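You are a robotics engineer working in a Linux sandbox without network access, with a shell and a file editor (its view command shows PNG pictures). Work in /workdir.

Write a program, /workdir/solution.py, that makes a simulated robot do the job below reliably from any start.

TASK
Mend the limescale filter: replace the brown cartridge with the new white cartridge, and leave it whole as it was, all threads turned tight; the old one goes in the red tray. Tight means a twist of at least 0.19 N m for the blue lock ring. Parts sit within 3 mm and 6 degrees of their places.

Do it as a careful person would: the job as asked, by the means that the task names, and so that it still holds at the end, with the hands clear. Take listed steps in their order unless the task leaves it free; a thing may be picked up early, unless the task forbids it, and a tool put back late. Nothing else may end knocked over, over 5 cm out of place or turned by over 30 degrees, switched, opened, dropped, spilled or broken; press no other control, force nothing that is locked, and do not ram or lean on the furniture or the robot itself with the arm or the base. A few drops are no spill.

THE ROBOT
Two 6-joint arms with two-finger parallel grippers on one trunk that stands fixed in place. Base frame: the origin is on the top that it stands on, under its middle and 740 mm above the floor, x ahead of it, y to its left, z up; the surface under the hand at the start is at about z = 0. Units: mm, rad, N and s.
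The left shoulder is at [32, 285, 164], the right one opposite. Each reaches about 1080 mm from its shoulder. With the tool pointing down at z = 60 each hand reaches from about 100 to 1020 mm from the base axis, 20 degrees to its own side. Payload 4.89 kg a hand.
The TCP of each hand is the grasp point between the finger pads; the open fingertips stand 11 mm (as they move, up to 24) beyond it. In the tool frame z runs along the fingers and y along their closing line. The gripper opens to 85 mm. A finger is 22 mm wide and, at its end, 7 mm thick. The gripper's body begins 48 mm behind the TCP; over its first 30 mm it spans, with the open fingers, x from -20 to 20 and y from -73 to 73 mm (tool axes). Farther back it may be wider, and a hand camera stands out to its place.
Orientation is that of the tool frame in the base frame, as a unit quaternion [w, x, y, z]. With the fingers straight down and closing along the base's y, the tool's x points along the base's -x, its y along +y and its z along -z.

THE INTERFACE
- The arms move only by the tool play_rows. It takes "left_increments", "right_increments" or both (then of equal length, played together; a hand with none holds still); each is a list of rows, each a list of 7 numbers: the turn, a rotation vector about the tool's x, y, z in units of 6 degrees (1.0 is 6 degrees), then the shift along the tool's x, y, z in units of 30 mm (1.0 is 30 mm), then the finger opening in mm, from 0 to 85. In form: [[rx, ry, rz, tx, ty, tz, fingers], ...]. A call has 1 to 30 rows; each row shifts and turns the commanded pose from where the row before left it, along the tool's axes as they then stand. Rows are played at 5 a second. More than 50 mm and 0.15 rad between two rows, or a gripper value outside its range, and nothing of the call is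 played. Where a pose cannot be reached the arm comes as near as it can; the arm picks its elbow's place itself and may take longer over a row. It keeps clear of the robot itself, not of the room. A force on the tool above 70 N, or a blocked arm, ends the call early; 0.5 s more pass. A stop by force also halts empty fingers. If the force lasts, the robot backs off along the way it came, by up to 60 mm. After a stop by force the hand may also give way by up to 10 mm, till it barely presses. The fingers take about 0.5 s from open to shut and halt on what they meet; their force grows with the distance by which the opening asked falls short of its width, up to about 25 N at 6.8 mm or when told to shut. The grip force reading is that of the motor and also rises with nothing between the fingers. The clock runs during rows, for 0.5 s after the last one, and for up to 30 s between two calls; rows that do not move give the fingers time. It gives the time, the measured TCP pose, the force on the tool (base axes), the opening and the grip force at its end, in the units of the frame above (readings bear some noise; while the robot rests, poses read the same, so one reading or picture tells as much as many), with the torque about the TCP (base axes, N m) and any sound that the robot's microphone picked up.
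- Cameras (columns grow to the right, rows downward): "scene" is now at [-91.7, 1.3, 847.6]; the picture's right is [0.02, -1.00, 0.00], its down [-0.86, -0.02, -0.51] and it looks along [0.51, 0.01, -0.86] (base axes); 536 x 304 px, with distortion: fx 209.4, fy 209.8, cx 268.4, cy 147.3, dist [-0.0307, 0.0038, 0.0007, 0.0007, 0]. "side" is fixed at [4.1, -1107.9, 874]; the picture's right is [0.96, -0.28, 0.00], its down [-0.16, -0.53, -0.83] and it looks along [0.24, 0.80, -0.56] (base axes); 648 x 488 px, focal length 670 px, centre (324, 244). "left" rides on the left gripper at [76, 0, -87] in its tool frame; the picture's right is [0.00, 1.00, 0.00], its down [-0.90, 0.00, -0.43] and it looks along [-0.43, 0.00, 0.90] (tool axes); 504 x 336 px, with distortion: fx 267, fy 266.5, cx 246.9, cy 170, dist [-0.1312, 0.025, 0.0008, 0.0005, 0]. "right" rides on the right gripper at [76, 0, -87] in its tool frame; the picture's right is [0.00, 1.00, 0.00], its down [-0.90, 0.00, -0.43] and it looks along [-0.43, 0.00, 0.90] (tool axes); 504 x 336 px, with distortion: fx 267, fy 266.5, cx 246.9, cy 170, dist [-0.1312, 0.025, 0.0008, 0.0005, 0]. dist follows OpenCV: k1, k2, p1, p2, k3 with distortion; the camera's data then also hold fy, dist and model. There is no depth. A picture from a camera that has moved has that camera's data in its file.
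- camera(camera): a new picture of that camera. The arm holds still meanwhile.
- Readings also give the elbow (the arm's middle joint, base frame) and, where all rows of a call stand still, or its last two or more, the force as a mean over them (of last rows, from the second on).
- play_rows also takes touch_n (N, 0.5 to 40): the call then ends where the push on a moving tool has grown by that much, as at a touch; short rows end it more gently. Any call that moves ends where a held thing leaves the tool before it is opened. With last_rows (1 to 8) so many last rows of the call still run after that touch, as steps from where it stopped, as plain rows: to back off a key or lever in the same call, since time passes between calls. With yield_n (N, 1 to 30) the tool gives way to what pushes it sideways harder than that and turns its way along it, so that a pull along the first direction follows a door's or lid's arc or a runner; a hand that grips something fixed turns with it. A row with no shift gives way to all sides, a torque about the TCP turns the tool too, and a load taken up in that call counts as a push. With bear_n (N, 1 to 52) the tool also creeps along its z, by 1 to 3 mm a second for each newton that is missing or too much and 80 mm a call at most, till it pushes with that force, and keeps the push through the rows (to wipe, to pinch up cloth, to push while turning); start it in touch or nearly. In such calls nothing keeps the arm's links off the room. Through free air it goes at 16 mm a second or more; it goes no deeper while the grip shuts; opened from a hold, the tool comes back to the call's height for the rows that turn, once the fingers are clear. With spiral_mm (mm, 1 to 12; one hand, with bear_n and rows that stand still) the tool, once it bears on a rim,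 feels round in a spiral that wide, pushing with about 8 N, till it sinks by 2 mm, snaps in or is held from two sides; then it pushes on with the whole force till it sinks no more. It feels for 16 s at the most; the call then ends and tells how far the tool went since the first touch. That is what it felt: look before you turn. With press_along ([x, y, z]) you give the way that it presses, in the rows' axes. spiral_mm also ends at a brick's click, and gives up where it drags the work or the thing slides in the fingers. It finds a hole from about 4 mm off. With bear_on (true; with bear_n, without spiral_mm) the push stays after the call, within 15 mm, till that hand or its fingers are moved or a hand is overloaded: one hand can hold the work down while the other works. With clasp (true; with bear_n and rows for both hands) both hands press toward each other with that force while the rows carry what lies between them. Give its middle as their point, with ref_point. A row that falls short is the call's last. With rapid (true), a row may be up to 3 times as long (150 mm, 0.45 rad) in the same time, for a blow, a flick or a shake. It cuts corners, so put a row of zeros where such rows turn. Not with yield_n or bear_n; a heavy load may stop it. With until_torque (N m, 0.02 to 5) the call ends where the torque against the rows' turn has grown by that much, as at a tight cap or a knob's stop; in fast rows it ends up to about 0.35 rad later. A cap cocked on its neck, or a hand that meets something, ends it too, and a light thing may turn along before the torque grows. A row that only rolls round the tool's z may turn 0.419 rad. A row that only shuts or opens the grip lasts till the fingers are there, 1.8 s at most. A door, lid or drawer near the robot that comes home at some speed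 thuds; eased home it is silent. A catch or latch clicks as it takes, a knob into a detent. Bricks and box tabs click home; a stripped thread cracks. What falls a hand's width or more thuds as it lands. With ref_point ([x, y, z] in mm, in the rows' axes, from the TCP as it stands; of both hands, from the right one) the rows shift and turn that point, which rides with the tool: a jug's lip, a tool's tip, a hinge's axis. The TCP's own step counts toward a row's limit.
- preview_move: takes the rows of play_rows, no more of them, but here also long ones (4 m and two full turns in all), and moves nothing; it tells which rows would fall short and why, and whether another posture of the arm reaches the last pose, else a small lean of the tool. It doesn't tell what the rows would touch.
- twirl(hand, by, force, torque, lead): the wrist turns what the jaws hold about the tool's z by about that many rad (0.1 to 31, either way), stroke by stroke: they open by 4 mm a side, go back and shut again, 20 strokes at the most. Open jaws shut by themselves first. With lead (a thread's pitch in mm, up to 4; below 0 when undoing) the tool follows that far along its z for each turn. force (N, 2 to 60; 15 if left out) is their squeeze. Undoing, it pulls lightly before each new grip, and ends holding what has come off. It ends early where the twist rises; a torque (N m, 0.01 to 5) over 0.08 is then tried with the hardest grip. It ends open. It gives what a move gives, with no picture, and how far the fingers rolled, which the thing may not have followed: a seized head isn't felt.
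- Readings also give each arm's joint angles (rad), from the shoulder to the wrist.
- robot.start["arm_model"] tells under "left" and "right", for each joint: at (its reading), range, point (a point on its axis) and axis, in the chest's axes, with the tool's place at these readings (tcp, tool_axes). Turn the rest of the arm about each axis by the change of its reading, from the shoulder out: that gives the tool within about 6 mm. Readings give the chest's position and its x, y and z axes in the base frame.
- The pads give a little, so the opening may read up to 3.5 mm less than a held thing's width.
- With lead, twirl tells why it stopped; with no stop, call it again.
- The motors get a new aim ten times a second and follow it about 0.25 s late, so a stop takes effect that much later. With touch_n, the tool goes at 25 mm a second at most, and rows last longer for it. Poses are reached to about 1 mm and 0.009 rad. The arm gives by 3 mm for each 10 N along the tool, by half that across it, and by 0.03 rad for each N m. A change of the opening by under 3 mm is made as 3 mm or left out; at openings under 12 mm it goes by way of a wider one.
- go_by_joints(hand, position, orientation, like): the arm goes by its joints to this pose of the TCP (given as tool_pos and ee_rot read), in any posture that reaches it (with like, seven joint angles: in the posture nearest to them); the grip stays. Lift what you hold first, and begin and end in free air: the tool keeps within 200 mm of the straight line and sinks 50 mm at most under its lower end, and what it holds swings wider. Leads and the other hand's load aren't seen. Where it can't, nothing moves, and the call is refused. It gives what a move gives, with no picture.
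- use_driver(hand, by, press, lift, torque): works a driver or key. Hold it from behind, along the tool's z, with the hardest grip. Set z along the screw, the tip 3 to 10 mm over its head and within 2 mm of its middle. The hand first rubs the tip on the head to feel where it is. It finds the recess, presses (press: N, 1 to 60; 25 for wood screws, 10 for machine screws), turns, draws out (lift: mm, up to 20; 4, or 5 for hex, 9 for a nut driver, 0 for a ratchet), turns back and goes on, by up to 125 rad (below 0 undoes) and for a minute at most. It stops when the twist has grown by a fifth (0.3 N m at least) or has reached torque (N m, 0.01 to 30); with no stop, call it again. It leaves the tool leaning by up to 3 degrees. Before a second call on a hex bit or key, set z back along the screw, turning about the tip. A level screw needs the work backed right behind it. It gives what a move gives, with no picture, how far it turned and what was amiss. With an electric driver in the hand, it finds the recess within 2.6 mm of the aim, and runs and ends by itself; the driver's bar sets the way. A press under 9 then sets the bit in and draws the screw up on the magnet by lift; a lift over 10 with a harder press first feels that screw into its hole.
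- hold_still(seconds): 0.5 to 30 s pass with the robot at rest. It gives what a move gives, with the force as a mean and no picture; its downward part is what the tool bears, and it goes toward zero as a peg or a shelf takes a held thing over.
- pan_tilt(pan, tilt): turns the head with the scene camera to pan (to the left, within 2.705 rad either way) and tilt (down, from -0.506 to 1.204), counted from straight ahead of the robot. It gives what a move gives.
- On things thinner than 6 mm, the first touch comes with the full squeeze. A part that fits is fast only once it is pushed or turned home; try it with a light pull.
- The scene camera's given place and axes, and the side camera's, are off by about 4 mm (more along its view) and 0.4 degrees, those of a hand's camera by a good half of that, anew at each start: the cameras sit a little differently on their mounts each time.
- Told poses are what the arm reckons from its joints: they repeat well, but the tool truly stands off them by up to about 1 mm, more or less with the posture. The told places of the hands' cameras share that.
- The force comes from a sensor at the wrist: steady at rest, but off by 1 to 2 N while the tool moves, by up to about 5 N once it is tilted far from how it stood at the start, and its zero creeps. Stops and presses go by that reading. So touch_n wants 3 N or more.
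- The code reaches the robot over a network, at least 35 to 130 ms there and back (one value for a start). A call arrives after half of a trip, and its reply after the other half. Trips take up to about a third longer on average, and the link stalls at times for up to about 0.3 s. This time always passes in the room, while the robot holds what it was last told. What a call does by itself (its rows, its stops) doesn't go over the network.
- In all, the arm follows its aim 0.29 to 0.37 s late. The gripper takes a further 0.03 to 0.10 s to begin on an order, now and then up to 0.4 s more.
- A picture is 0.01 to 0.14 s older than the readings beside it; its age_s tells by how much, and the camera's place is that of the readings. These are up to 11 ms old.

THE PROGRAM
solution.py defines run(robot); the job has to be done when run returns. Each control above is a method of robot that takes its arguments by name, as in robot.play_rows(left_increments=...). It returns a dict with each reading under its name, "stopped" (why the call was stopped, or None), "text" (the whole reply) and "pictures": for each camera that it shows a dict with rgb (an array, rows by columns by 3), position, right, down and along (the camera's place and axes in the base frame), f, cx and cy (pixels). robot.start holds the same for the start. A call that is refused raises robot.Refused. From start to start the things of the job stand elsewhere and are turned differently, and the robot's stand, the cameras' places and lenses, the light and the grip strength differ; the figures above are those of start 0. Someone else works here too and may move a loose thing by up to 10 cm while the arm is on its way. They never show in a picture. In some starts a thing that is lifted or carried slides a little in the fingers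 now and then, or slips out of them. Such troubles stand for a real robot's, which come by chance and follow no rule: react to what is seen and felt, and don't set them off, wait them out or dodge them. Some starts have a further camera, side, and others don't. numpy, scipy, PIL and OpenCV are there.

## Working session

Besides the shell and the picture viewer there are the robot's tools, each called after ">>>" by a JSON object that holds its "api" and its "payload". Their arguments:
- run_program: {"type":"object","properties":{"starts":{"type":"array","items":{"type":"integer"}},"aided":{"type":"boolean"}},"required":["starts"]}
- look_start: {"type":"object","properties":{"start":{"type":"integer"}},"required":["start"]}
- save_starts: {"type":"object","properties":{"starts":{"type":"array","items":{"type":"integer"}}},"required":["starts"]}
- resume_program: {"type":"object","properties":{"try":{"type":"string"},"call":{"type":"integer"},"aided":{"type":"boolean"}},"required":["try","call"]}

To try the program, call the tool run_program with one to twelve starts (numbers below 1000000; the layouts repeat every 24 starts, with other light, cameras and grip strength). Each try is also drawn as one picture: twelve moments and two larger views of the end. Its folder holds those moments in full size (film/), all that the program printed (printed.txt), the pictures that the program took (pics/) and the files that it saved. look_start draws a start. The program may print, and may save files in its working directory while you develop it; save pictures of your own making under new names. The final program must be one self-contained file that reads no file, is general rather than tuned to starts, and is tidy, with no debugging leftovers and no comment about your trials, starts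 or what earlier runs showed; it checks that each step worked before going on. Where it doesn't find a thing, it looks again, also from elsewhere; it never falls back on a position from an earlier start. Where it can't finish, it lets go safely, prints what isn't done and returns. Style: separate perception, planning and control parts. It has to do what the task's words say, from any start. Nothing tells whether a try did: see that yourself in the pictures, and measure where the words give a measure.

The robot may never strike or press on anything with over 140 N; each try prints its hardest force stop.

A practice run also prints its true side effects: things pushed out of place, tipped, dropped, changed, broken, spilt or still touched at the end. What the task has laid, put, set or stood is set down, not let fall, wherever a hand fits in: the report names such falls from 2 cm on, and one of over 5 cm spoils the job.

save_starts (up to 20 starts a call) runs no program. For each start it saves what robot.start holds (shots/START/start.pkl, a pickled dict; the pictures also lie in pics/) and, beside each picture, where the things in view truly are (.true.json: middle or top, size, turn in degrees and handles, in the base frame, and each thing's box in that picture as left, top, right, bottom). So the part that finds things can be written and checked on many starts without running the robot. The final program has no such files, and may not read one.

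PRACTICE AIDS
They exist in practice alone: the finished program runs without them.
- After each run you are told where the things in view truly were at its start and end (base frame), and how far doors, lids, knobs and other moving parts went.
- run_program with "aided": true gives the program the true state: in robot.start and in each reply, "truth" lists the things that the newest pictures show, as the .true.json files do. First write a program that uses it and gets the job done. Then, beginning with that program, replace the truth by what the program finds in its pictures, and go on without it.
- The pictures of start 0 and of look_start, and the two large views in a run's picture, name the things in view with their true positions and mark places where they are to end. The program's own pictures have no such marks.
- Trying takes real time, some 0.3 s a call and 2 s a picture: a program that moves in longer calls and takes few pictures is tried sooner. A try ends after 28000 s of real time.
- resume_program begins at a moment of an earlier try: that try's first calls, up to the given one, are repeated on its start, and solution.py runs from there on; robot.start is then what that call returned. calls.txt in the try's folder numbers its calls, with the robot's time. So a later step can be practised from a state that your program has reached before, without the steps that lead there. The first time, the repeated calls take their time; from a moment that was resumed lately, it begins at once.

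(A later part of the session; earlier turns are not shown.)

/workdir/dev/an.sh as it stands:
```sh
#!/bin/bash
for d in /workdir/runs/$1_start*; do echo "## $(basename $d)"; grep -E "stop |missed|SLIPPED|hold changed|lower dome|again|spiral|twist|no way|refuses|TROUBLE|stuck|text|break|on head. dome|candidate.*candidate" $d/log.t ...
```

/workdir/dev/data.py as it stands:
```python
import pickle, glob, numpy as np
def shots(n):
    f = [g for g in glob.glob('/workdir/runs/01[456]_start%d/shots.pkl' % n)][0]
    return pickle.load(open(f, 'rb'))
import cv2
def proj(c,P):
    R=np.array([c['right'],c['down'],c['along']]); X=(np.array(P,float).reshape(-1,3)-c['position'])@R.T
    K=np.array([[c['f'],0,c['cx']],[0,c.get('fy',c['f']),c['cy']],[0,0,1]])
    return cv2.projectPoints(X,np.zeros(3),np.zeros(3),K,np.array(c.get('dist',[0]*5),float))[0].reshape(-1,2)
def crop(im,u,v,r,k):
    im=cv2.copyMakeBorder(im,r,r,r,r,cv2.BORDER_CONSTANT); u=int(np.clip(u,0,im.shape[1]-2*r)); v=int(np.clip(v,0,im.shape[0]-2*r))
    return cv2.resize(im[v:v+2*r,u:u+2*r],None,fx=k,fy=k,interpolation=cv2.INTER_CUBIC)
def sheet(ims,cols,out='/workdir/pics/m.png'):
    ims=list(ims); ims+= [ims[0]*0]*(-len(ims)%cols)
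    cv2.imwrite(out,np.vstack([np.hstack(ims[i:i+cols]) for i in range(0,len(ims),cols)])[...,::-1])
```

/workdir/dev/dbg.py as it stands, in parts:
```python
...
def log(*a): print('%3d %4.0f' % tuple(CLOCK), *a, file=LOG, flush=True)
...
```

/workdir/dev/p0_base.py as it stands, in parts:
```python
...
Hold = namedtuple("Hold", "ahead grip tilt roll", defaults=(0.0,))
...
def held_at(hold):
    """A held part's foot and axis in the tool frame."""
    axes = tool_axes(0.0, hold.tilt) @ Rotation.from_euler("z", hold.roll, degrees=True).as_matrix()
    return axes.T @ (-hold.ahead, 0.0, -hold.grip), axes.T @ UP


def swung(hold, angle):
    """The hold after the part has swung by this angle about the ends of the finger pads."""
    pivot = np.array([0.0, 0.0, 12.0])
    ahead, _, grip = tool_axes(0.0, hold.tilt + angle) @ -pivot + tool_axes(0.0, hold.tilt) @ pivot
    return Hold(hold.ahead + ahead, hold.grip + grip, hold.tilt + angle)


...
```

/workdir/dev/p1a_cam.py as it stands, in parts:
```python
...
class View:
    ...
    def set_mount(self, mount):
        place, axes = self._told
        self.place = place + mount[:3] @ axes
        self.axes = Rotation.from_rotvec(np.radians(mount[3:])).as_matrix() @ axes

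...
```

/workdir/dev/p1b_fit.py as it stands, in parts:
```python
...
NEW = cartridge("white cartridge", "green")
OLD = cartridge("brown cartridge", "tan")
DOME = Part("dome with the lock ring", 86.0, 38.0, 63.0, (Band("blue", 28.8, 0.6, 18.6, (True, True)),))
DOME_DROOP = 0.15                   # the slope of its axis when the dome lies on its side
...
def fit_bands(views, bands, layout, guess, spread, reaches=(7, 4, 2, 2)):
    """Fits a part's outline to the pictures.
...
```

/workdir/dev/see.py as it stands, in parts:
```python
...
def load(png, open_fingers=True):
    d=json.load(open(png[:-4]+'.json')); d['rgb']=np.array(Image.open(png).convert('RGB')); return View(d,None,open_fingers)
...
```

```bash
cd /workdir && sed -n '/== set the dome aside/,/== put the brown/p' runs/026_start34/log.txt | sed 's/np.float64//g; s/dome with the lock ring/dome/' | cut -c1-170 | grep -v "truth clear\|truth brown"
```

```text
255  376 == set the dome aside
261  382 head err [-0.6  0. ] yaw 145.5 4
267  392 gripped dome left w 37.1 yaw 75 [ 0.1 63.4 -0.   0. ] F [0.2 0.7 0.1] off [-0.1  0.2  0.4]
268  395       truth blue lock ring [269.0, 10.0, 71.0] yaw 69.0 tilt 0
268  395 INJECT stop  dome row 5 of 6 [268.4  10.  201. ] hold [ 0.1 63.4 -0.   0. ]
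269  398       truth blue lock ring [269.0, 10.0, 57.0] yaw 75.0 tilt 0
270  400 SLIPPED dome [268.2  10.2 201. ]
275  407    on head? dome 4.7 sup 0.65
280  410 head err [-0.7  0.2] yaw -214.5 4
286  420 gripped dome left w 37.1 yaw 75 [ 0.3 63.5 -0.2  0. ] F [ 0.6 -0.8 -0.5] off [-0.2  0.3  0.5]
287  422 stuck [ 0.5  0.  -1. ] [268.3  10.5 111. ]
297  434 ring window left -22.5 82.5
298  434    ring seen (array([-0.3, -0.2]), 'sup 0.56') axis err [-1.  -0.1] plate (array([-0.7, -0.4]), 2, '-0.1')
305  447       truth limescale filter head [267.0, 13.0, 29.0] yaw 40.0 tilt 0
305  447       truth blue lock ring [268.0, 12.0, 60.0] yaw 153.0 tilt 1
305  447    turned 105 tw 0.11 [ 1.5  1.6 -2.8]
306  448       truth blue lock ring [268.0, 12.0, 62.0] yaw 153.0 tilt 0
307  450       truth blue lock ring [267.0, 13.0, 57.0] yaw 154.0 tilt 0
313  461    turned 210 tw 0.23 [1.1 5.8 4.1]
321  476    turned 315 tw 0.30 [1.9 3.1 7.2]
322  477       truth blue lock ring [267.0, 11.0, 59.0] yaw 6.0 tilt 0
324  479       truth blue lock ring [267.0, 11.0, 57.0] yaw 6.0 tilt 0
326  481    pull 1.0
333  489 head err [-0.2 -0.3] yaw -139.9 3
339  499 gripped dome left w 37.4 yaw 75 [-0.  63.2 -0.2  0. ] F [ 0.7  0.8 -0.4] off [-0.4  0.1  0.2]
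340  502       truth blue lock ring [267.0, 11.0, 71.0] yaw 6.0 tilt 0
340  502 INJECT stop  dome row 2 of 6 [266.8  10.7 163. ] hold [-0.  63.2 -0.2  0. ]
341  505       truth blue lock ring [267.0, 11.0, 57.0] yaw 4.0 tilt 0
342  506 SLIPPED dome [266.6  10.5 187.9]
349  515    on head? dome 6.3 sup 0.58
354  519 head err [-0.4 -0.3] yaw 40.1 3
360  529 gripped dome left w 37.1 yaw 75 [ 0.  62.9 -0.2  0. ] F [ 0.6  0.2 -0. ] off [ 0.5 -0.1 -0.1]
361  531 stuck [ 0.4 -0.2 -1.8] [267.1  10.9 110.5]
373  546 ring window left -82.5 52.5
374  546    ring seen (array([-0.4,  0.1]), 'sup 0.66') axis err [-0.6 -0. ] plate None
381  560    turned 135 tw 0.66 [2.7 2.2 3.5]
382  561       truth blue lock ring [266.0, 12.0, 60.0] yaw 125.0 tilt 0
383  563       truth blue lock ring [266.0, 12.0, 57.0] yaw 127.0 tilt 0
389  576    turned 270 tw 0.18 [0.8 3.6 6.9]
390  577       truth blue lock ring [265.0, 11.0, 60.0] yaw -98.0 tilt 0
392  579       truth blue lock ring [266.0, 12.0, 58.0] yaw -99.0 tilt 0
394  581    pull 0.4
401  589 head err [-0.9 -0.6] yaw -198.0 3
405  597 gripped dome left w 37.4 yaw 45 [ 0.2 62.9 -0.1  0. ] F [ 1.  -0.1  0.1] off [ 0.3 -0.  -0.1]
406  600       truth blue lock ring [266.0, 12.0, 72.0] yaw -99.0 tilt 0
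406  600 INJECT stop  dome row 1 of 6 [265.1  11.4 150.3] hold [ 0.2 62.9 -0.1  0. ]
407  603       truth blue lock ring [266.0, 12.0, 57.0] yaw -101.0 tilt 0
408  604 SLIPPED dome [265.3  11.3 175.8]
415  613    on head? dome 6.4 sup 0.62
420  617 head err [-0.7 -0.7] yaw -18.0 3
424  625 gripped dome left w 37.1 yaw 45 [ 0.6 62.9 -0.1  0. ] F [1.1 0.1 0.1] off [ 0.5  0.3 -0.1]
425  627 stuck [ 0.4  0.1 -1.4] [265.6  11.5 110.8]
437  641 ring window left -82.5 52.5
438  641    ring seen (array([-0.9, -0.6]), 'sup 0.76') axis err [-1.1 -0.7] plate None
445  656       truth limescale filter head [269.0, 17.0, 29.0] yaw -91.0 tilt 0
445  656       truth blue lock ring [269.0, 17.0, 57.0] yaw 6.0 tilt 0
445  656    turned 135 tw 0.71 [ 2.   0.8 -1. ]
446  657       truth blue lock ring [269.0, 17.0, 61.0] yaw 7.0 tilt 0
447  659       truth blue lock ring [267.0, 17.0, 57.0] yaw -10.0 tilt 0
451  667       truth limescale filter head [265.0, 17.0, 29.0] yaw -89.0 tilt 0
451  667       truth blue lock ring [265.0, 17.0, 57.0] yaw -9.0 tilt 0
453  672       truth limescale filter head [262.0, 8.0, 29.0] yaw 38.0 tilt 0
453  672       truth blue lock ring [262.0, 8.0, 57.0] yaw 118.0 tilt 0
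453  672    turned 270 tw 0.95 [1.4 1.4 3.2]
454  673       truth blue lock ring [262.0, 8.0, 62.0] yaw 119.0 tilt 0
456  676       truth blue lock ring [262.0, 8.0, 58.0] yaw 119.0 tilt 0
458  678    pull 0.2
463  683 head err [-0.5 -0.2] yaw 39.5 2
469  692 gripped dome left w 37.4 yaw 45 [-0.  62.9 -0.1  0. ] F [ 0.8  0.4 -0.9] off [ 0.1 -0.2 -0.1]
470  696       truth blue lock ring [262.0, 8.0, 71.0] yaw 119.0 tilt 0
471  698       truth blue lock ring [262.0, 8.0, 147.0] yaw 119.0 tilt 0
472  698 in hand dome [-0.  62.9 -0.1  0. ] -> [ 1.9 63.5  2.   0. ] true centre [-0.4  0.  19.5]
472  698 spot [421.5   7.8   0. ]
474  702       truth blue lock ring [422.0, 8.0, 50.0] yaw 119.0 tilt 0
477  704 in hand dome [-0.  62.9 -0.1  0. ] -> [-2.1 61.  -3.3  0. ] true centre [-0.1  0.4 19.5]
478  706       truth blue lock ring [421.0, 9.0, 35.0] yaw 119.0 tilt 0
479  709       truth blue lock ring [421.0, 9.0, 10.0] yaw 119.0 tilt 0
479  709 set down dome True dz 0.0 [ 0.9 -0.4 -0.5]
481  712 == put the brown cartridge in the red tray
```

```bash
cd /workdir && sed -n '/== put the dome back/,$p' runs/026_start37/log.txt | sed 's/np.float64//g; s/dome with the lock ring/dome/' | cut -c1-200 | head -70; echo; sed -n '/== fit the white/,$p' runs/026_start39/log.txt | sed 's/np.float64//g; s/dome with the lock ring/dome/' | cut -c1-200 | head -70
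```

```text
450  638 == put the dome back
453  641 saw dome err [-0.4  0.7  0.2] support 0.77
459  650 gripped dome left w 37.2 yaw 0 [ 0.1 63.4 -0.1  0. ] F [0.2 0.4 1.3] off [ 0.1 -0.9  0.4]
459  650 INJECT stop  dome row 2 of 3 [330.6  17.7 103.2] hold [ 0.1 63.4 -0.1  0. ]
462  654 in hand dome [ 0.1 63.4 -0.1  0. ] -> [  0.1 101.1  -0.6   0. ] true centre [ 0.1 -0.  60.2]
462  654    hold changed [ 0.1 63.4 -0.1  0. ] [  0.1 101.1  -0.6   0. ]
463  656       truth clear filter dome [331.0, 17.0, 81.0] yaw -134.0 tilt 0
463  656       truth blue lock ring [331.0, 18.0, 47.0] yaw 172.0 tilt 0
465  658       truth clear filter dome [264.0, 82.0, 198.0] yaw -134.0 tilt 1
465  658       truth blue lock ring [264.0, 82.0, 165.0] yaw 172.0 tilt 1
468  660 in hand dome [  0.1 101.1  -0.6   0. ] -> [  0.  102.7   0.2   0. ] true centre [-0.3 -0.  60.2]
468  660 spot [330.   17.6   0. ]
470  663       truth clear filter dome [331.0, 18.0, 82.0] yaw -134.0 tilt 1
470  663       truth blue lock ring [330.0, 19.0, 48.0] yaw 172.0 tilt 1
473  665 in hand dome [  0.1 101.1  -0.6   0. ] -> [ -1.8 103.   -1.6   0. ] true centre [ 0.5 -0.  60.8]
474  667       truth clear filter dome [331.0, 18.0, 66.0] yaw -134.0 tilt 1
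474  667       truth blue lock ring [330.0, 19.0, 32.0] yaw 172.0 tilt 1
475  670       truth clear filter dome [331.0, 18.0, 43.0] yaw -134.0 tilt 0
475  670       truth blue lock ring [330.0, 18.0, 10.0] yaw 172.0 tilt 0
475  670 set down dome True dz 2.3 [0.4 0.4 0.9]
484  679 saw dome err [-0.5  0.7  0.1] support 0.83
488  686 gripped dome left w 36.9 yaw 0 [-0.2 63.2  0.   0. ] F [-0.1  0.4  1.1] off [-0.2 -0.5  0.2]
489  687       truth clear filter dome [331.0, 19.0, 83.0] yaw -134.0 tilt 0
489  687       truth blue lock ring [331.0, 19.0, 49.0] yaw 171.0 tilt 0
490  687 in hand dome [-0.2 63.2  0.   0. ] -> [-2.3 60.9 -3.3  0. ] true centre [-0.2  0.3 19.6]
490  687    hold changed [-0.2 63.2  0.   0. ] [-2.3 60.9 -3.3  0. ]
491  689       truth clear filter dome [331.0, 19.0, 86.0] yaw -134.0 tilt 0
491  689       truth blue lock ring [331.0, 19.0, 52.0] yaw 171.0 tilt 0
493  691       truth clear filter dome [265.0, 83.0, 199.0] yaw -134.0 tilt 3
493  691       truth blue lock ring [266.0, 83.0, 165.0] yaw 171.0 tilt 3
494  691 in hand dome [-2.3 60.9 -3.3  0. ] -> [-2.6 61.1 -3.1  0. ] true centre [-1.3  0.3 19.8]
494  691 head err [0.4 0.9] yaw -110.6 4
495  693       truth clear filter dome [217.0, 83.0, 167.0] yaw -134.0 tilt 3
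495  693       truth blue lock ring [218.0, 83.0, 133.0] yaw 171.0 tilt 3
496  700       truth clear filter dome [217.0, 83.0, 113.0] yaw -134.0 tilt 3
496  700       truth blue lock ring [219.0, 83.0, 80.0] yaw 171.0 tilt 3
497  703       truth clear filter dome [217.0, 82.0, 90.0] yaw -134.0 tilt 3
497  703       truth blue lock ring [218.0, 82.0, 57.0] yaw 170.0 tilt 0
497  703 lower dome short 6.8 F [-0.3  0.3 -0.8]
498  705       truth clear filter dome [217.0, 82.0, 88.0] yaw -134.0 tilt 3
498  705    again short 5.5 F [0.5 1.1 0.5]
499  705 in hand dome [-2.3 60.9 -3.3  0. ] -> [-2.2 59.2 -2.8  0. ] true centre [-0.8 -0.4 20.5]
500  723       truth clear filter dome [217.0, 83.0, 85.0] yaw -136.0 tilt 1
500  723    spiral short 2.6 F [-0.5  0.7  7.7] off [0.1 0.4] None
501  723 in hand dome [-2.3 60.9 -3.3  0. ] -> [-0.1 57.  -0.3  0. ] true centre [-0.7  0.1 20.6]
501  723    hold changed [-2.3 60.9 -3.3  0. ] [-0.1 57.  -0.3  0. ]
502  740    spiral short 6.3 F [-0.2 -0.3  7.9] off [-1.7  0.7] None
503  740 in hand dome [-0.1 57.  -0.3  0. ] -> [-0.1 57.3 -1.1  0. ] true centre [-0.4 -0.6 20.4]
504  757       truth limescale filter head [217.0, 86.0, 29.0] yaw -108.0 tilt 0
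504  757       truth white cartridge [216.0, 86.0, 80.0] yaw 164.0 tilt 1
504  757       truth clear filter dome [215.0, 86.0, 85.0] yaw -136.0 tilt 1
504  757       truth blue lock ring [217.0, 86.0, 57.0] yaw 164.0 tilt 0
504  757    spiral short 6.3 F [-0.1  0.7  7.6] off [-4.4  3.6] None
505  760       truth limescale filter head [214.0, 89.0, 98.0] yaw -106.0 tilt 1
505  760       truth white cartridge [213.0, 88.0, 149.0] yaw 167.0 tilt 1
505  760       truth clear filter dome [214.0, 88.0, 160.0] yaw -136.0 tilt 1
505  760       truth blue lock ring [213.0, 88.0, 126.0] yaw 167.0 tilt 1
507  761       truth limescale filter head [257.0, 84.0, 130.0] yaw -104.0 tilt 3
507  761       truth white cartridge [260.0, 83.0, 181.0] yaw 168.0 tilt 3
507  761       truth clear filter dome [261.0, 84.0, 192.0] yaw -135.0 tilt 3
507  761       truth blue lock ring [259.0, 84.0, 158.0] yaw 169.0 tilt 3
508  762       settle [-0.8  1.1 -3.4]
509  763       truth limescale filter head [258.0, 83.0, 134.0] yaw -104.0 tilt 3
509  763       truth white cartridge [261.0, 81.0, 185.0] yaw 168.0 tilt 3
509  763       truth clear filter dome [263.0, 82.0, 195.0] yaw -135.0 tilt 3
509  763       truth blue lock ring [260.0, 82.0, 162.0] yaw 169.0 tilt 3
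510  763 in hand dome [-0.1 57.  -0.3  0. ] -> [-1.6 61.2 -4.5  0. ] true centre [-0.2 -0.5 20.3]
510  763    hold changed [-0.1 57.  -0.3  0. ] [-1.6 61.2 -4.5  0. ]
512  765       truth limescale filter head [258.0, 82.0, 179.0] yaw -104.0 tilt 3
512  765       truth white cartridge [261.0, 81.0, 230.0] yaw 168.0 tilt 3

385  559 == fit the white cartridge
397  600       settle [-6.4  2.8 -1.3]
415  617 calibrated right 5 [0.74, 3.85, -3.56, 0.1, -0.31, -0.28] worst 0.69 err [-0.  -0.6]
418  624       settle [-3.1 -0.2  0.8]
420  625 saw white cartridge err [-0.2 -1.   0.6] support 0.85
424  632 gripped white cartridge right w 27.2 yaw -22 [13.3 57.2 76.4  0. ] F [-0.4  1.   0.4] off [ 0.3  0.2 -0.4]
425  634       truth white cartridge [228.0, 227.0, 89.0] yaw 67.0 tilt 90
426  634 in hand white cartridge [13.3 57.2 76.4  0. ] -> [14.1 57.9 77.5  0. ] true centre [-15.4   0.3  18.7]
426  634 TROUBLE there is no free place for the white cartridge
```

```bash
cd /workdir/dev && cat t_ih3.py; cat see.py; ls ../runs/026_start37 | head; ls ../runs/026_start37/pics | head -5; ls ../runs/026_start37/pics | wc -l; cat ../runs/026_start37/pics/$(ls ../runs/026_start37/pics | grep json | sed -n 60p); cat ../runs/026_start37/calls.txt | sed -n 486,494p | cut -c1-200; nproc
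```

```text
from see import *
import pickle, see; see.SUP=SUP=[]
M=np.array([[0,1,0],[-.902,0,-.431],[-.431,0,.902]])
def tool(v):
    A=v.axes.T@M; return v.place-A@(76,0,-87),A
P={p.name:p for p in (NEW,OLD,DOME)}; res={}
for run,n,f,name,hold,true in pickle.load(open('inhand.pkl','rb')):
    if run in('022_start27','022_start44') and n>400: continue
    v=load(f,False); p,A=tool(v); part=P[name]; t=time.time()
    h=find_in_hand(v,part,p,A,Hold(*hold)); t=time.time()-t
    err=None if h is None else np.linalg.norm((held_at(h)[0]+held_at(h)[1]*part.length/2-true)[::2])
    kind=(name[:5],'up' if abs(hold[2])<20 else 'lying' if abs(hold[2])>82 else 'slant')
    res.setdefault(kind,[]).append(round(float(SUP[-1]),2))
    if err is None or err>3 or t>.8: print(run,n,kind,hold,h and np.array(h),err and round(err,1),SUP[-1].round(2),'%.1fs'%t)
for k,v in res.items(): print(k,sorted(v))
import sys,time; sys.path.insert(0,'/workdir/dev')
from data import *
for f in ('p0_base','p1a_cam','p1b_fit','p1c_plate','p1d_find'): exec(open('/workdir/dev/%s.py'%f).read())
np.set_printoptions(precision=2,suppress=True,linewidth=190)
def draw(v,foot,axis,bands,r=60,k=2.5):
    c=np.clip(v.project(foot+axis*(bands[0].start+bands[-1].end)/2).astype(int),0,(v.width,v.height)); im=crop(v.rgb.astype(np.uint8),c[0],c[1],r,k)
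    for b in bands:
        p,nn=outline(v,foot,axis,b)
        if not len(p): continue
        px=v.project(foot+p); o,pl=find_edges(v,v.tint(b.colour),px,nn,2)
        for q,e,g in zip(px,px+o[:,None]*nn,pl):
            cv2.circle(im,tuple(((q-c+r+.5)*k).astype(int)),1,(255,255,0),-1)
            if g: cv2.circle(im,tuple(((e-c+r+.5)*k).astype(int)),1,(255,0,0),-1)
    return im
import json, glob, os
from PIL import Image
def load(png, open_fingers=True):
    d=json.load(open(png[:-4]+'.json')); d['rgb']=np.array(Image.open(png).convert('RGB')); return View(d,None,open_fingers)
def pics(run, lo=0, hi=9999):
    fs=glob.glob('/workdir/runs/%s/pics/*_[lr]*t.png'%run); key=lambda f:int(os.path.basename(f).split('_')[0])
    return [f for f in sorted(fs,key=key) if lo<=key(f)<=hi]
calls.txt
film
film.png
log.txt
pics
printed.txt
solution.py
survey.pkl
000_left.json
000_left.png
000_right.json
000_right.png
000_scene.json
204
{"position": [141.6, 82.8, 287.9], "right": [0.0006, 1.0, -0.0015], "down": [0.9001, -0.0, 0.4357], "along": [0.4357, -0.0016, -0.9001], "f": 267.0, "cx": 246.9, "cy": 170.0, "fy": 266.5, "dist": [-0.1312, 0.025, 0.0008, 0.0005, 0], "model": "radial", "age_s": 0.028}486 681.0 s play_rows
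487 684.1 s play_rows
488 686.0 s play_rows
489 687.3 s play_rows
490 687.4 s camera
491 688.6 s play_rows
492 688.6 s preview_move
493 691.0 s play_rows
494 691.0 s camera
2
```

```bash
cd /workdir && grep -h "in hand" runs/02[2-6]_start*/log.txt | sed 's/dome with the lock ring/dome/' | grep dome | cut -c10-140 | awk 'NR%3==0' | head -60
```

```text
in hand dome [  0.1 100.3   1.5] -> [ 0.2 97.6  1.8] true centre [-3.4 -0.1 59.8]
in hand dome [-0.4 62.8  0. ] -> [-0.5 60.8 -2. ] true centre [-0.7  0.2 20. ]
in hand dome [-0.1 63.2  0.1] -> [-0.4 63.5  0.4] true centre [-0.6  0.2 20.8]
in hand dome [-0.2 63.6 -0. ] -> [-0.8 63.6 -0.1] true centre [-0.6  0.  20.4]
in hand dome [ 0.1 62.7  0.2] -> [ 0.4 62.9 -0.1] true centre [ 0.8  0.3 19.7]
in hand dome [ 0.8 63.2 -0.1] -> [ 0.8 62.2 -0.7] true centre [ 0.8 -0.1 20.4]
in hand dome [ 0.8 62.9 -0.6] -> [ 0.3 63.4 -0.2] true centre [ 1.5  0.6 20.1]
in hand dome [ 0.5 62.6 -0.3] -> [ 0.6 62.2 -1.6] true centre [ 1.4 -0.  19. ]
in hand dome [ 0.2 63.   0.1] -> [-0.3 62.6 -0.4] true centre [ 0.3  0.  19.9]
in hand dome [-0.  62.9 -0.1  0. ] -> [ 1.9 63.5  2.   0. ] true centre [-0.4  0.  19.5]
in hand dome [ 0.4 62.7 -0.2  0. ] -> [-1.7 61.2 -3.1  0. ] true centre [-0.1 -0.1 19.9]
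in hand dome [-0.5 63.1 -0.1  0. ] -> [-0.6 63.4 -0.   0. ] true centre [-0.9  0.5 20.6]
in hand dome [-0.  62.6 -0.1  0. ] -> [-2.1 61.2 -2.8  0. ] true centre [-0.4 -0.  20.4]
in hand dome [  0.1 101.1  -0.6   0. ] -> [ -1.8 103.   -1.6   0. ] true centre [ 0.5 -0.  60.8]
in hand dome [-2.3 60.9 -3.3  0. ] -> [-2.2 59.2 -2.8  0. ] true centre [-0.8 -0.4 20.5]
in hand dome [-0.1 57.  -0.3  0. ] -> [-1.6 61.2 -4.5  0. ] true centre [-0.2 -0.5 20.3]
in hand dome [ 0.4 57.5 -2.3  0. ] -> [ 2.8 49.2 -0.7  0. ] true centre [ 1.1 -0.1 10.6]
in hand dome [ 3.2 46.1 -0.9  0. ] -> [ 3.1 43.7  0.4  0. ] true centre [3.  0.5 7.3]
in hand dome [ 3.1 43.7  0.4  0. ] -> [ 3.6 45.9 -2.1  0. ] true centre [3.2 0.2 7.1]
in hand dome [ 3.4 42.9 -0.2  0. ] -> [ 3.2 42.9  2.4  0. ] true centre [2.6 0.5 6.2]
in hand dome [ 3.4 42.9 -0.2  0. ] -> [ 3.6 43.5  0.9  0. ] true centre [ 2.4 -0.5  5.7]
in hand dome [ 3.4 42.9 -0.2  0. ] -> [ 1.7 40.1 -2.9  0. ] true centre [2.9 0.1 4.8]
in hand dome [ 1.9 40.4 -2.1  0. ] -> [ 2.1 41.5 -1.3  0. ] true centre [ 3.3 -0.2  4.2]
in hand dome [ 1.9 40.4 -2.1  0. ] -> [ 1.6 38.9 -0.7  0. ] true centre [2.4 0.1 3.9]
in hand dome [-0.1 62.7  0.1  0. ] -> [ 1.6 64.3  3.2  0. ] true centre [-0.4  0.1 20.1]
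in hand dome [-0.5 62.8  0.5  0. ] -> [-0.7 92.7  0.5  0. ] true centre [-2.  -0.6 50.1]
in hand dome [-0.2 62.6  0.7  0. ] -> [-0.2 62.8  0.7  0. ] true centre [-0.8 -0.3 20.1]
in hand dome [-0.  63.8  0.3  0. ] -> [-2.1 62.4 -2.4  0. ] true centre [-0.4  0.6 20.8]
in hand dome [ 0.3 62.9  0.1  0. ] -> [-1.6 61.5 -2.8  0. ] true centre [ 0.1  0.  19.6]
in hand dome [-0.2 62.9  0.1  0. ] -> [ 1.5 64.1  2.6  0. ] true centre [ 1.4 -0.5 19.6]
in hand dome [ 0.2 63.1  0.1  0. ] -> [-0.1 64.   0.9  0. ] true centre [-0.   0.1 20.5]
```

```bash
cd /workdir/dev && cat t_ih.py; echo ------; cat t_ih2.py; cat ed.py
```

```text
from see import *
M=np.array([[0,1,0],[-.902,0,-.431],[-.431,0,.902]])
def tool(v):
    A=v.axes.T@M; return v.place-A@(76,0,-87),A
def fits(view,part,hold,starts):
    place,axes=tool(view)
    def layout(u):
        foot,axis=held_at(Hold(*u[:3])); return place+axes@(foot+(0,u[3],0)),axes@axis
    return sorted([fit_bands([view],part.bands,layout,[hold.ahead,hold.grip+s,hold.tilt+l,0.],np.array([1.,6.,5.,.5]),(12,7,4,2,2)) for s,l in starts],key=lambda f:-f[1])
ims=[]
for n in (464,467,469,475,478,486,492,501):
    v=load('/workdir/runs/025_start34/pics/%d_left.png'%n,False); t=time.time()
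    F=fits(v,NEW,Hold(0,58,0),[(s,l) for s in (0,12,24,36) for l in (0,-12,12,-28,28,-45,45,-62,62)])
    print(n,[(f[0][:3].round().tolist(),round(f[1],2)) for f in F[:1]+F[3:12:4]],'%.1f'%(time.time()-t))
    p,A=tool(v); foot,ax=held_at(Hold(*F[0][0][:3])); ims.append(draw(v,p+A@foot,A@ax,NEW.bands,80,2))
sheet(ims,4)
------
from see import *
import re,pickle
M=np.array([[0,1,0],[-.902,0,-.431],[-.431,0,.902]])
def tool(v):
    A=v.axes.T@M; return v.place-A@(76,0,-87),A
cases=[]
for d in sorted(glob.glob('/workdir/runs/02[235]_start*')):
    if not os.path.exists(d+'/log.txt'): continue
    calls=[l.split() for l in open(d+'/calls.txt')]; cams=[int(c[0]) for c in calls if c[-1]=='camera']
    fs=sorted([f for f in glob.glob(d+'/pics/*.png') if not os.path.basename(f).startswith('000')],key=lambda f:int(os.path.basename(f).split('_')[0]))
    assert len(fs)==len(cams),(d,len(fs),len(cams))
    for l in open(d+'/log.txt'):
        if 'in hand' in l:
            n=int(l.split()[0]); part=DOME if 'dome' in l else NEW if 'white' in l else OLD
            vs=[np.array(x.split(),float) for x in re.findall(r'\[([^\]]*)\]',l)]
            cases.append((d[-11:],n,fs[cams.index(n)],part.name,vs[0],vs[-1]))
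pickle.dump(cases,open('inhand.pkl','wb')); print(len(cases))
def sub(f,*pairs):
    f='/workdir/dev/'+f; s=open(f).read()
    for a,b in zip(pairs[::2],pairs[1::2]):
        assert s.count(a)==1,(f,a,s.count(a))
        s=s.replace(a,b)
    open(f,'w').write(s)
def between(f,a,b,new):
    f='/workdir/dev/'+f; s=open(f).read(); i=s.index(a); j=s.index(b,i) if b else len(s)
    open(f,'w').write(s[:i]+new+s[j:])
```

```bash
cd /workdir/dev && cat > t_ih4.py <<'EOF'
from see import *
import re,pickle
cases=[]
for d in sorted(glob.glob('/workdir/runs/02[2356]_start*')):
    if not os.path.exists(d+'/log.txt'): continue
    calls=[l.split() for l in open(d+'/calls.txt')]; cams=[int(c[0]) for c in calls if c[-1]=='camera']
    fs=sorted([f for f in glob.glob(d+'/pics/*.png') if not os.path.basename(f).startswith('000')],key=lambda f:int(os.path.basename(f).split('_')[0]))
    mounts={}; grip=None
    for l in open(d+'/log.txt'):
        if 'calibrated' in l:
            mounts[l.split()[3]]=np.array(re.findall(r'\[([^\]]*)\]',l)[0].split(','),float)
        if 'gripped' in l: grip=np.array(re.findall(r'\[([^\]]*)\]',l)[0].split(),float)
        if 'in hand' in l:
            n=int(l.split()[0]); part=DOME if 'dome' in l else NEW if 'white' in l else OLD
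            vs=[np.array(x.split(),float) for x in re.findall(r'\[([^\]]*)\]',l)]
            if n not in cams: continue
            f=fs[cams.index(n)]
            cases.append((d[-11:],n,f,part.name,grip,vs[0],vs[-1],mounts['left' if 'left' in f else 'right']))
pickle.dump(cases,open('inhand.pkl','wb')); print(len(cases))
EOF
python3 t_ih4.py
cat > t_ih5.py <<'EOF'
from see import *
import pickle
M=np.array([[0,1,0],[-.902,0,-.431],[-.431,0,.902]])
def tool(v):
    A=v.axes.T@M; return v.place-A@(76,0,-87),A
P={p.name:p for p in (NEW,OLD,DOME)}; out=[]
for run,n,f,name,grip,hold,true,mount in pickle.load(open('inhand.pkl','rb')):
    if run in('022_start27','022_start44') and n>400: continue
    if run=='026_start37' and n>496: continue
    v=load(f,False); place,axes=tool(v); v.set_mount(mount); part=P[name]; hold=Hold(*grip[:3])
    def layout(u):
        foot,axis=held_at(Hold(*u[:3])); return place+axes@(foot+(0,u[3],0)),axes@axis
    def best(slides,leans,spread):
        gs=[swung(hold._replace(grip=hold.grip+s),l) for s in slides for l in leans]
        return max((fit_bands([v],part.bands,layout,[*g[:3],0.],np.array(spread),(12,7,4,2,2)) for g in gs),key=lambda f:f[1])
    def centre(h): return (held_at(h)[0]+held_at(h)[1]*part.length/2)
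    moved=np.linalg.norm((centre(hold)-true)[::2])
    r=[best((0,),(0,),[.3,.3,.3,.5]),best((0,8),(0,),[.3,6,.5,.5]),best((0,),(0,),[1,6,5,.5]),best((0,8),(8,-8),[1,6,5,.5])]
    out.append((run,n,name,hold,moved,[(np.array(u[:3])-hold[:3],s,np.linalg.norm((centre(Hold(*u[:3]))-true)[::2])) for u,s in r]))
pickle.dump(out,open('ih5.pkl','wb'))
EOF
time python3 t_ih5.py
cat > t_ih6.py <<'EOF'
from see import *
import pickle
np.set_printoptions(precision=1)
o=pickle.load(open('ih5.pkl','rb'))
for nm in ('dome','white','brown'):
  for up in (True,False):
    q=[x for x in o if nm in x[2] and x[4]<2 and (abs(x[3].tilt)<20)==up]
    if not q: continue
    print(nm,up,len(q))
    for k in range(4):
        d=np.array([x[5][k][0] for x in q]); s=np.array([x[5][k][1]-x[5][0][1] for x in q]); print('  ',k,'mean',d.mean(0),'sd',d.std(0),'max',np.abs(d).max(0),'sup %.2f gain mean %.2f max %.2f'%(np.mean([x[5][k][1] for x in q]),s.mean(),s.max()))
for x in o:
    if x[4]>=2 and x[4]<12: print(x[0],x[1],x[2][:5],'%.0f moved %.1f'%(x[3].tilt,x[4]),*['%s %.2f e%.1f |'%y for y in x[5]])
EOF
python3 t_ih6.py
```

```text
245
dome True 52
   0 mean [ 0.1  0.1 -0.1] sd [0.2 0.1 0.2] max [0.5 0.3 0.5] sup 0.75 gain mean 0.00 max 0.00
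   1 mean [-0.   0.5  0. ] sd [0.1 0.9 0.3] max [0.2 2.  0.5] sup 0.76 gain mean 0.01 max 0.13
   2 mean [-0.1  0.4 -0.2] sd [0.1 1.2 0.8] max [0.3 2.6 1.9] sup 0.74 gain mean -0.00 max 0.17
   3 mean [-1.3 -0.3 -1.7] sd [1.6 1.5 2.1] max [2.4 3.7 4.3] sup 0.79 gain mean 0.05 max 0.29
white True 30
   0 mean [0.2 0.4 0.4] sd [0.2 0.3 0.2] max [0.6 0.8 0.6] sup 0.62 gain mean 0.00 max 0.00
   1 mean [-0.1  1.1  0.5] sd [0.2 0.8 0.2] max [0.3 2.2 0.9] sup 0.71 gain mean 0.08 max 0.28
   2 mean [-0.   1.   0.6] sd [0.4 0.9 0.2] max [0.9 2.6 1.2] sup 0.70 gain mean 0.08 max 0.28
   3 mean [-0.1  1.2  0.6] sd [0.8 1.4 0.5] max [1.7 4.5 1.8] sup 0.72 gain mean 0.10 max 0.34
white False 24
   0 mean [-0.1  0.1  0.2] sd [0.3 0.2 0.2] max [0.7 0.6 0.6] sup 0.70 gain mean 0.00 max 0.00
   1 mean [-0.1  0.2  0.5] sd [0.3 0.7 0.4] max [0.7 1.8 1.2] sup 0.76 gain mean 0.06 max 0.24
   2 mean [-0.   0.4  1.1] sd [0.8 0.7 1. ] max [1.5 1.7 4.3] sup 0.81 gain mean 0.11 max 0.56
   3 mean [0.1 0.4 1.2] sd [1.  0.7 1. ] max [2.  1.7 4.3] sup 0.82 gain mean 0.13 max 0.56
brown True 31
   0 mean [0.3 0.5 0.4] sd [0.2 0.3 0.2] max [0.6 0.9 0.7] sup 0.51 gain mean 0.00 max 0.00
   1 mean [-0.   1.2  0.5] sd [0.1 0.6 0.2] max [0.3 2.2 0.9] sup 0.62 gain mean 0.10 max 0.44
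   2 mean [0.2 1.  0.8] sd [0.4 0.6 0.2] max [1.  2.3 1. ] sup 0.65 gain mean 0.14 max 0.46
   3 mean [0.2 1.1 0.7] sd [0.6 0.7 0.3] max [1.2 2.6 1.1] sup 0.66 gain mean 0.14 max 0.48
022_start38 581 white 76 moved 3.8 [ 0.6 -0.3 -0.2] 0.71 e3.6 | [ 0.4 -0.5 -0.4] 0.67 e3.8 | [2.1 0.8 0.7] 0.82 e1.8 | [2.3 0.9 0.8] 0.85 e1.6 |
025_start29 350 brown -0 moved 2.9 [ 0.1  0.1 -0.1] 0.12 e2.9 | [0.2 4.7 0.2] 0.47 e1.8 | [1.  4.  0.8] 0.57 e1.3 | [0.7 4.3 0.6] 0.58 e1.5 |
025_start29 467 dome  -57 moved 3.8 [-0.1  0.1  0.1] 0.30 e3.7 | [-0.3  3.2  0.2] 0.64 e0.6 | [-1.4  3.6 -0.6] 0.73 e0.5 | [-1.6  3.6 -0.8] 0.76 e0.7 |
025_start36 419 dome  0 moved 2.2 [ 0.4  0.1 -0.4] 0.31 e1.7 | [ 0.3  1.8 -0.7] 0.58 e2.8 | [ 0.2 -0.2 -1.8] 0.63 e1.4 | [-2.  -1.5 -4.6] 0.63 e2.8 |
026_start35 341 white -0 moved 2.1 [0.1 0.2 0.3] 0.46 e1.9 | [-0.4  2.5  0.7] 0.76 e0.6 | [-0.9  3.   0.5] 0.76 e1.1 | [-0.4  2.6  0.8] 0.76 e0.7 |
026_start35 347 white -0 moved 2.7 [-0.1  0.1  0.3] 0.44 e2.6 | [-0.5  2.6  0.8] 0.75 e0.4 | [-1.1  3.1  0.7] 0.73 e0.7 | [-0.8  2.9  0.8] 0.76 e0.5 |
026_start42 446 white -0 moved 2.6 [0.  0.2 0.2] 0.42 e2.5 | [-0.4  2.5  0.4] 0.79 e1.6 | [-0.9  3.   0.4] 0.79 e1.6 | [-0.7  2.8  0.5] 0.80 e1.5 |
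026_start43 407 white 76 moved 2.3 [ 0.6 -0.3 -0.2] 0.76 e1.9 | [ 0.4 -0.6 -0.3] 0.76 e2.2 | [1.3 0.1 0.3] 0.84 e1.1 | [1.4 0.2 0.3] 0.85 e1.0 |
026_start43 498 dome  -56 moved 10.7 [-0.   0.1  0. ] 0.30 e10.6 | [-0.1  4.5  0.1] 0.64 e6.2 | [-2.5  2.9 -2.5] 0.69 e7.3 | [-2.7  2.9 -2.6] 0.76 e7.2 |
026_start43 502 dome  -56 moved 9.8 [-0.  0.  0.] 0.16 e9.8 | [-0.  10.7  0.1] 0.67 e1.3 | [-2.9  9.  -2.5] 0.69 e0.6 | [-3.1  9.  -2.6] 0.71 e0.7 |
026_start45 446 white 0 moved 2.2 [0.1 0.3 0.4] 0.46 e1.9 | [-0.4  2.1  0.6] 0.67 e0.2 | [-1.   2.7  0.6] 0.76 e0.7 | [-1.3  3.   0.5] 0.76 e1.1 |
real	1m4.055s
user	1m2.611s
sys	0m0.828s
```

```bash
cd /workdir && grep -E "lower |again short|spiral short" runs/02[0-6]_start*/log.txt | sed 's/dome with the lock ring/dome/; s/runs.//; s/.log.txt//' | awk '{print}' | cut -c1-120 | grep -vE "lower .* short (-?[01]\.|-)" | head -70; echo; grep -hE "lower " runs/02[0-6]_start*/log.txt | sed 's/dome with the lock ring/dome/; s/white cartridge/white/' | awk '{print $4, $6}' | sort | awk '{a[$1]=a[$1]" "$2} END{for(k in a) print k, a[k]}'
```

```text
020_start1:  9  606    spiral short -0.1 [-0.7 -2.5] [ 0.3 -0.1  7.8] tilt -0.5 ["right joints allow a turn about the to
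020_start1: 15  626    spiral short -0.1 [-2.5 -0.1] [-1.4 -0.1  7.6] tilt -0.2 ["right joints allow a turn about the to
020_start1: 21  644    spiral short 0.0 [-0.3  1.4] [0.9 2.8 6.2] tilt -0.6 ["right joints allow a turn about the tool's
020_start1: 27  661    spiral short 0.1 [ 1.  -0.6] [ 2.6 -1.8  6.2] tilt -0.8 ["right joints allow a turn about the too
020_start1: 33  678    spiral short -0.2 [-3.2 -1.1] [-1.1 -0.2  4.5] tilt 0.1 ["right joints allow a turn about the too
022_start26:405  567 lower dome short 6.8 F [ 0.3 -0.3 -0.9]
022_start26:406  569    again short 3.6 F [ 0.  -0.1  0.3]
022_start38:638  854 lower dome short 7.7 F [ 0.6  0.3 -1.8]
022_start38:639  856    again short 2.0 F [0.5 0.1 1.5]
023_start25:340  477 lower dome short 5.8 F [-0.3 -0.1 -2.2]
023_start25:341  479    again short 0.3 F [-0.1 -0.3  0.2]
023_start27:389  580 lower dome short 5.6 F [ 0.2  0.6 -0.5]
023_start27:390  582    again short -0.1 F [0.4 0.9 0.4]
023_start30:332  491 lower dome short 5.5 F [ 0.5 -0.4 -1.5]
023_start30:333  493    again short -0.0 F [ 0.7 -0.1  0.9]
023_start32:352  510 lower dome short 5.3 F [-0.1  0.3 -1.2]
023_start32:353  512    again short 0.1 F [0.3 0.  0.9]
023_start40:363  490 lower dome short 5.9 F [-0.1  0.5  0.2]
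023_start40:364  492    again short 1.3 F [-0.4  0.4  0.5]
023_start44:430  627 lower dome short 5.9 F [-0.1  0.5 -0.3]
023_start44:431  628    again short 0.4 F [-0.1  0.1  0.4]
023_start46:335  521 lower dome short 5.5 F [-0.4  0.  -2.5]
023_start46:336  523    again short 1.6 F [ 0.1 -0.7  0.1]
025_start29:379  507 lower white cartridge short 2.4 F [-0.9 -0.3 -0.3]
025_start29:380  509    again short 0.0 F [ 0.4 -0.5  0.9]
025_start29:490  655 lower dome short 5.4 F [0.5 0.4 1.4]
025_start29:491  656    again short 5.4 F [0.5 0.4 1.5]
025_start29:493  661    spiral short -0.2 F [-0.9  0.9  7. ] off [ 0.4 -1.4] stopped in row 1 (left hand): it sank and b
025_start31:505  692 lower dome short 6.1 F [ 0.  -0.4 -0.6]
025_start31:506  693    again short 0.3 F [ 0.  -0.4  1.2]
025_start34:417  597 lower white cartridge short 21.0 F [ 0.5  0.  -0.6]
025_start34:418  598    again short 21.3 F [ 0.9 -0.9  0.3]
025_start34:420  616    spiral short 17.7 F [-0.8 -1.3  6.8] off [-4.6 -0.3] None
025_start34:422  633    spiral short 13.6 F [-0.4 -2.2  6.8] off [-9.1 -3.7] None
025_start34:424  648    spiral short 6.5 F [-0.3 -1.   6.2] off [-18.9  -4.3] stopped in row 1 (left hand): it sank and 
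025_start36:424  595 lower dome short 7.5 F [-0.3  0.  -3.4]
025_start36:425  597    again short 2.3 F [-0.4  0.2  1.2]
026_start34:563  825 lower dome short 5.6 F [ 1.6 -0.5 -1.5]
026_start34:564  827    again short 0.2 F [ 0.9 -1.2 -0.3]
026_start35:376  535 lower dome short 5.7 F [-0.2 -0.3 -1.2]
026_start35:377  537    again short 0.4 F [-0.1  0.1  0.6]
026_start37:497  703 lower dome short 6.8 F [-0.3  0.3 -0.8]
026_start37:498  705    again short 5.5 F [0.5 1.1 0.5]
026_start37:500  723    spiral short 2.6 F [-0.5  0.7  7.7] off [0.1 0.4] None
026_start37:502  740    spiral short 6.3 F [-0.2 -0.3  7.9] off [-1.7  0.7] None
026_start37:504  757    spiral short 6.3 F [-0.1  0.7  7.6] off [-4.4  3.6] None
026_start41:609  845 lower dome short 6.0 F [-0.1 -0.8 -1.7]
026_start41:610  847    again short 0.4 F [ 0.6 -0.3 -0.6]
026_start42:505  682 lower dome short 5.7 F [ 0.5  0.  -0.3]
026_start42:506  684    again short 0.2 F [1.1 0.  1.4]
026_start45:450  609 lower white cartridge short 2.0 F [-0.2 -0.2  0.2]
026_start45:451  610    again short 2.0 F [ 0.1 -0.2  0.3]
026_start45:478  649 lower dome short 5.4 F [ 0.3  0.3 -2.2]
026_start45:479  651    again short -0.3 F [ 0.1 -0.2  0.3]

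white  -0.1 -0.2 -0.5 -0.7 -1.8 -2.4 0.1 0.2 0.2 0.4 0.4 0.5 0.9 1.1 1.2 1.6 1.7 2.0 2.4 21.0
dome  1.7 5.3 5.4 5.4 5.5 5.5 5.6 5.6 5.7 5.7 5.8 5.9 5.9 6.0 6.1 6.8 6.8 7.5 7.7
```

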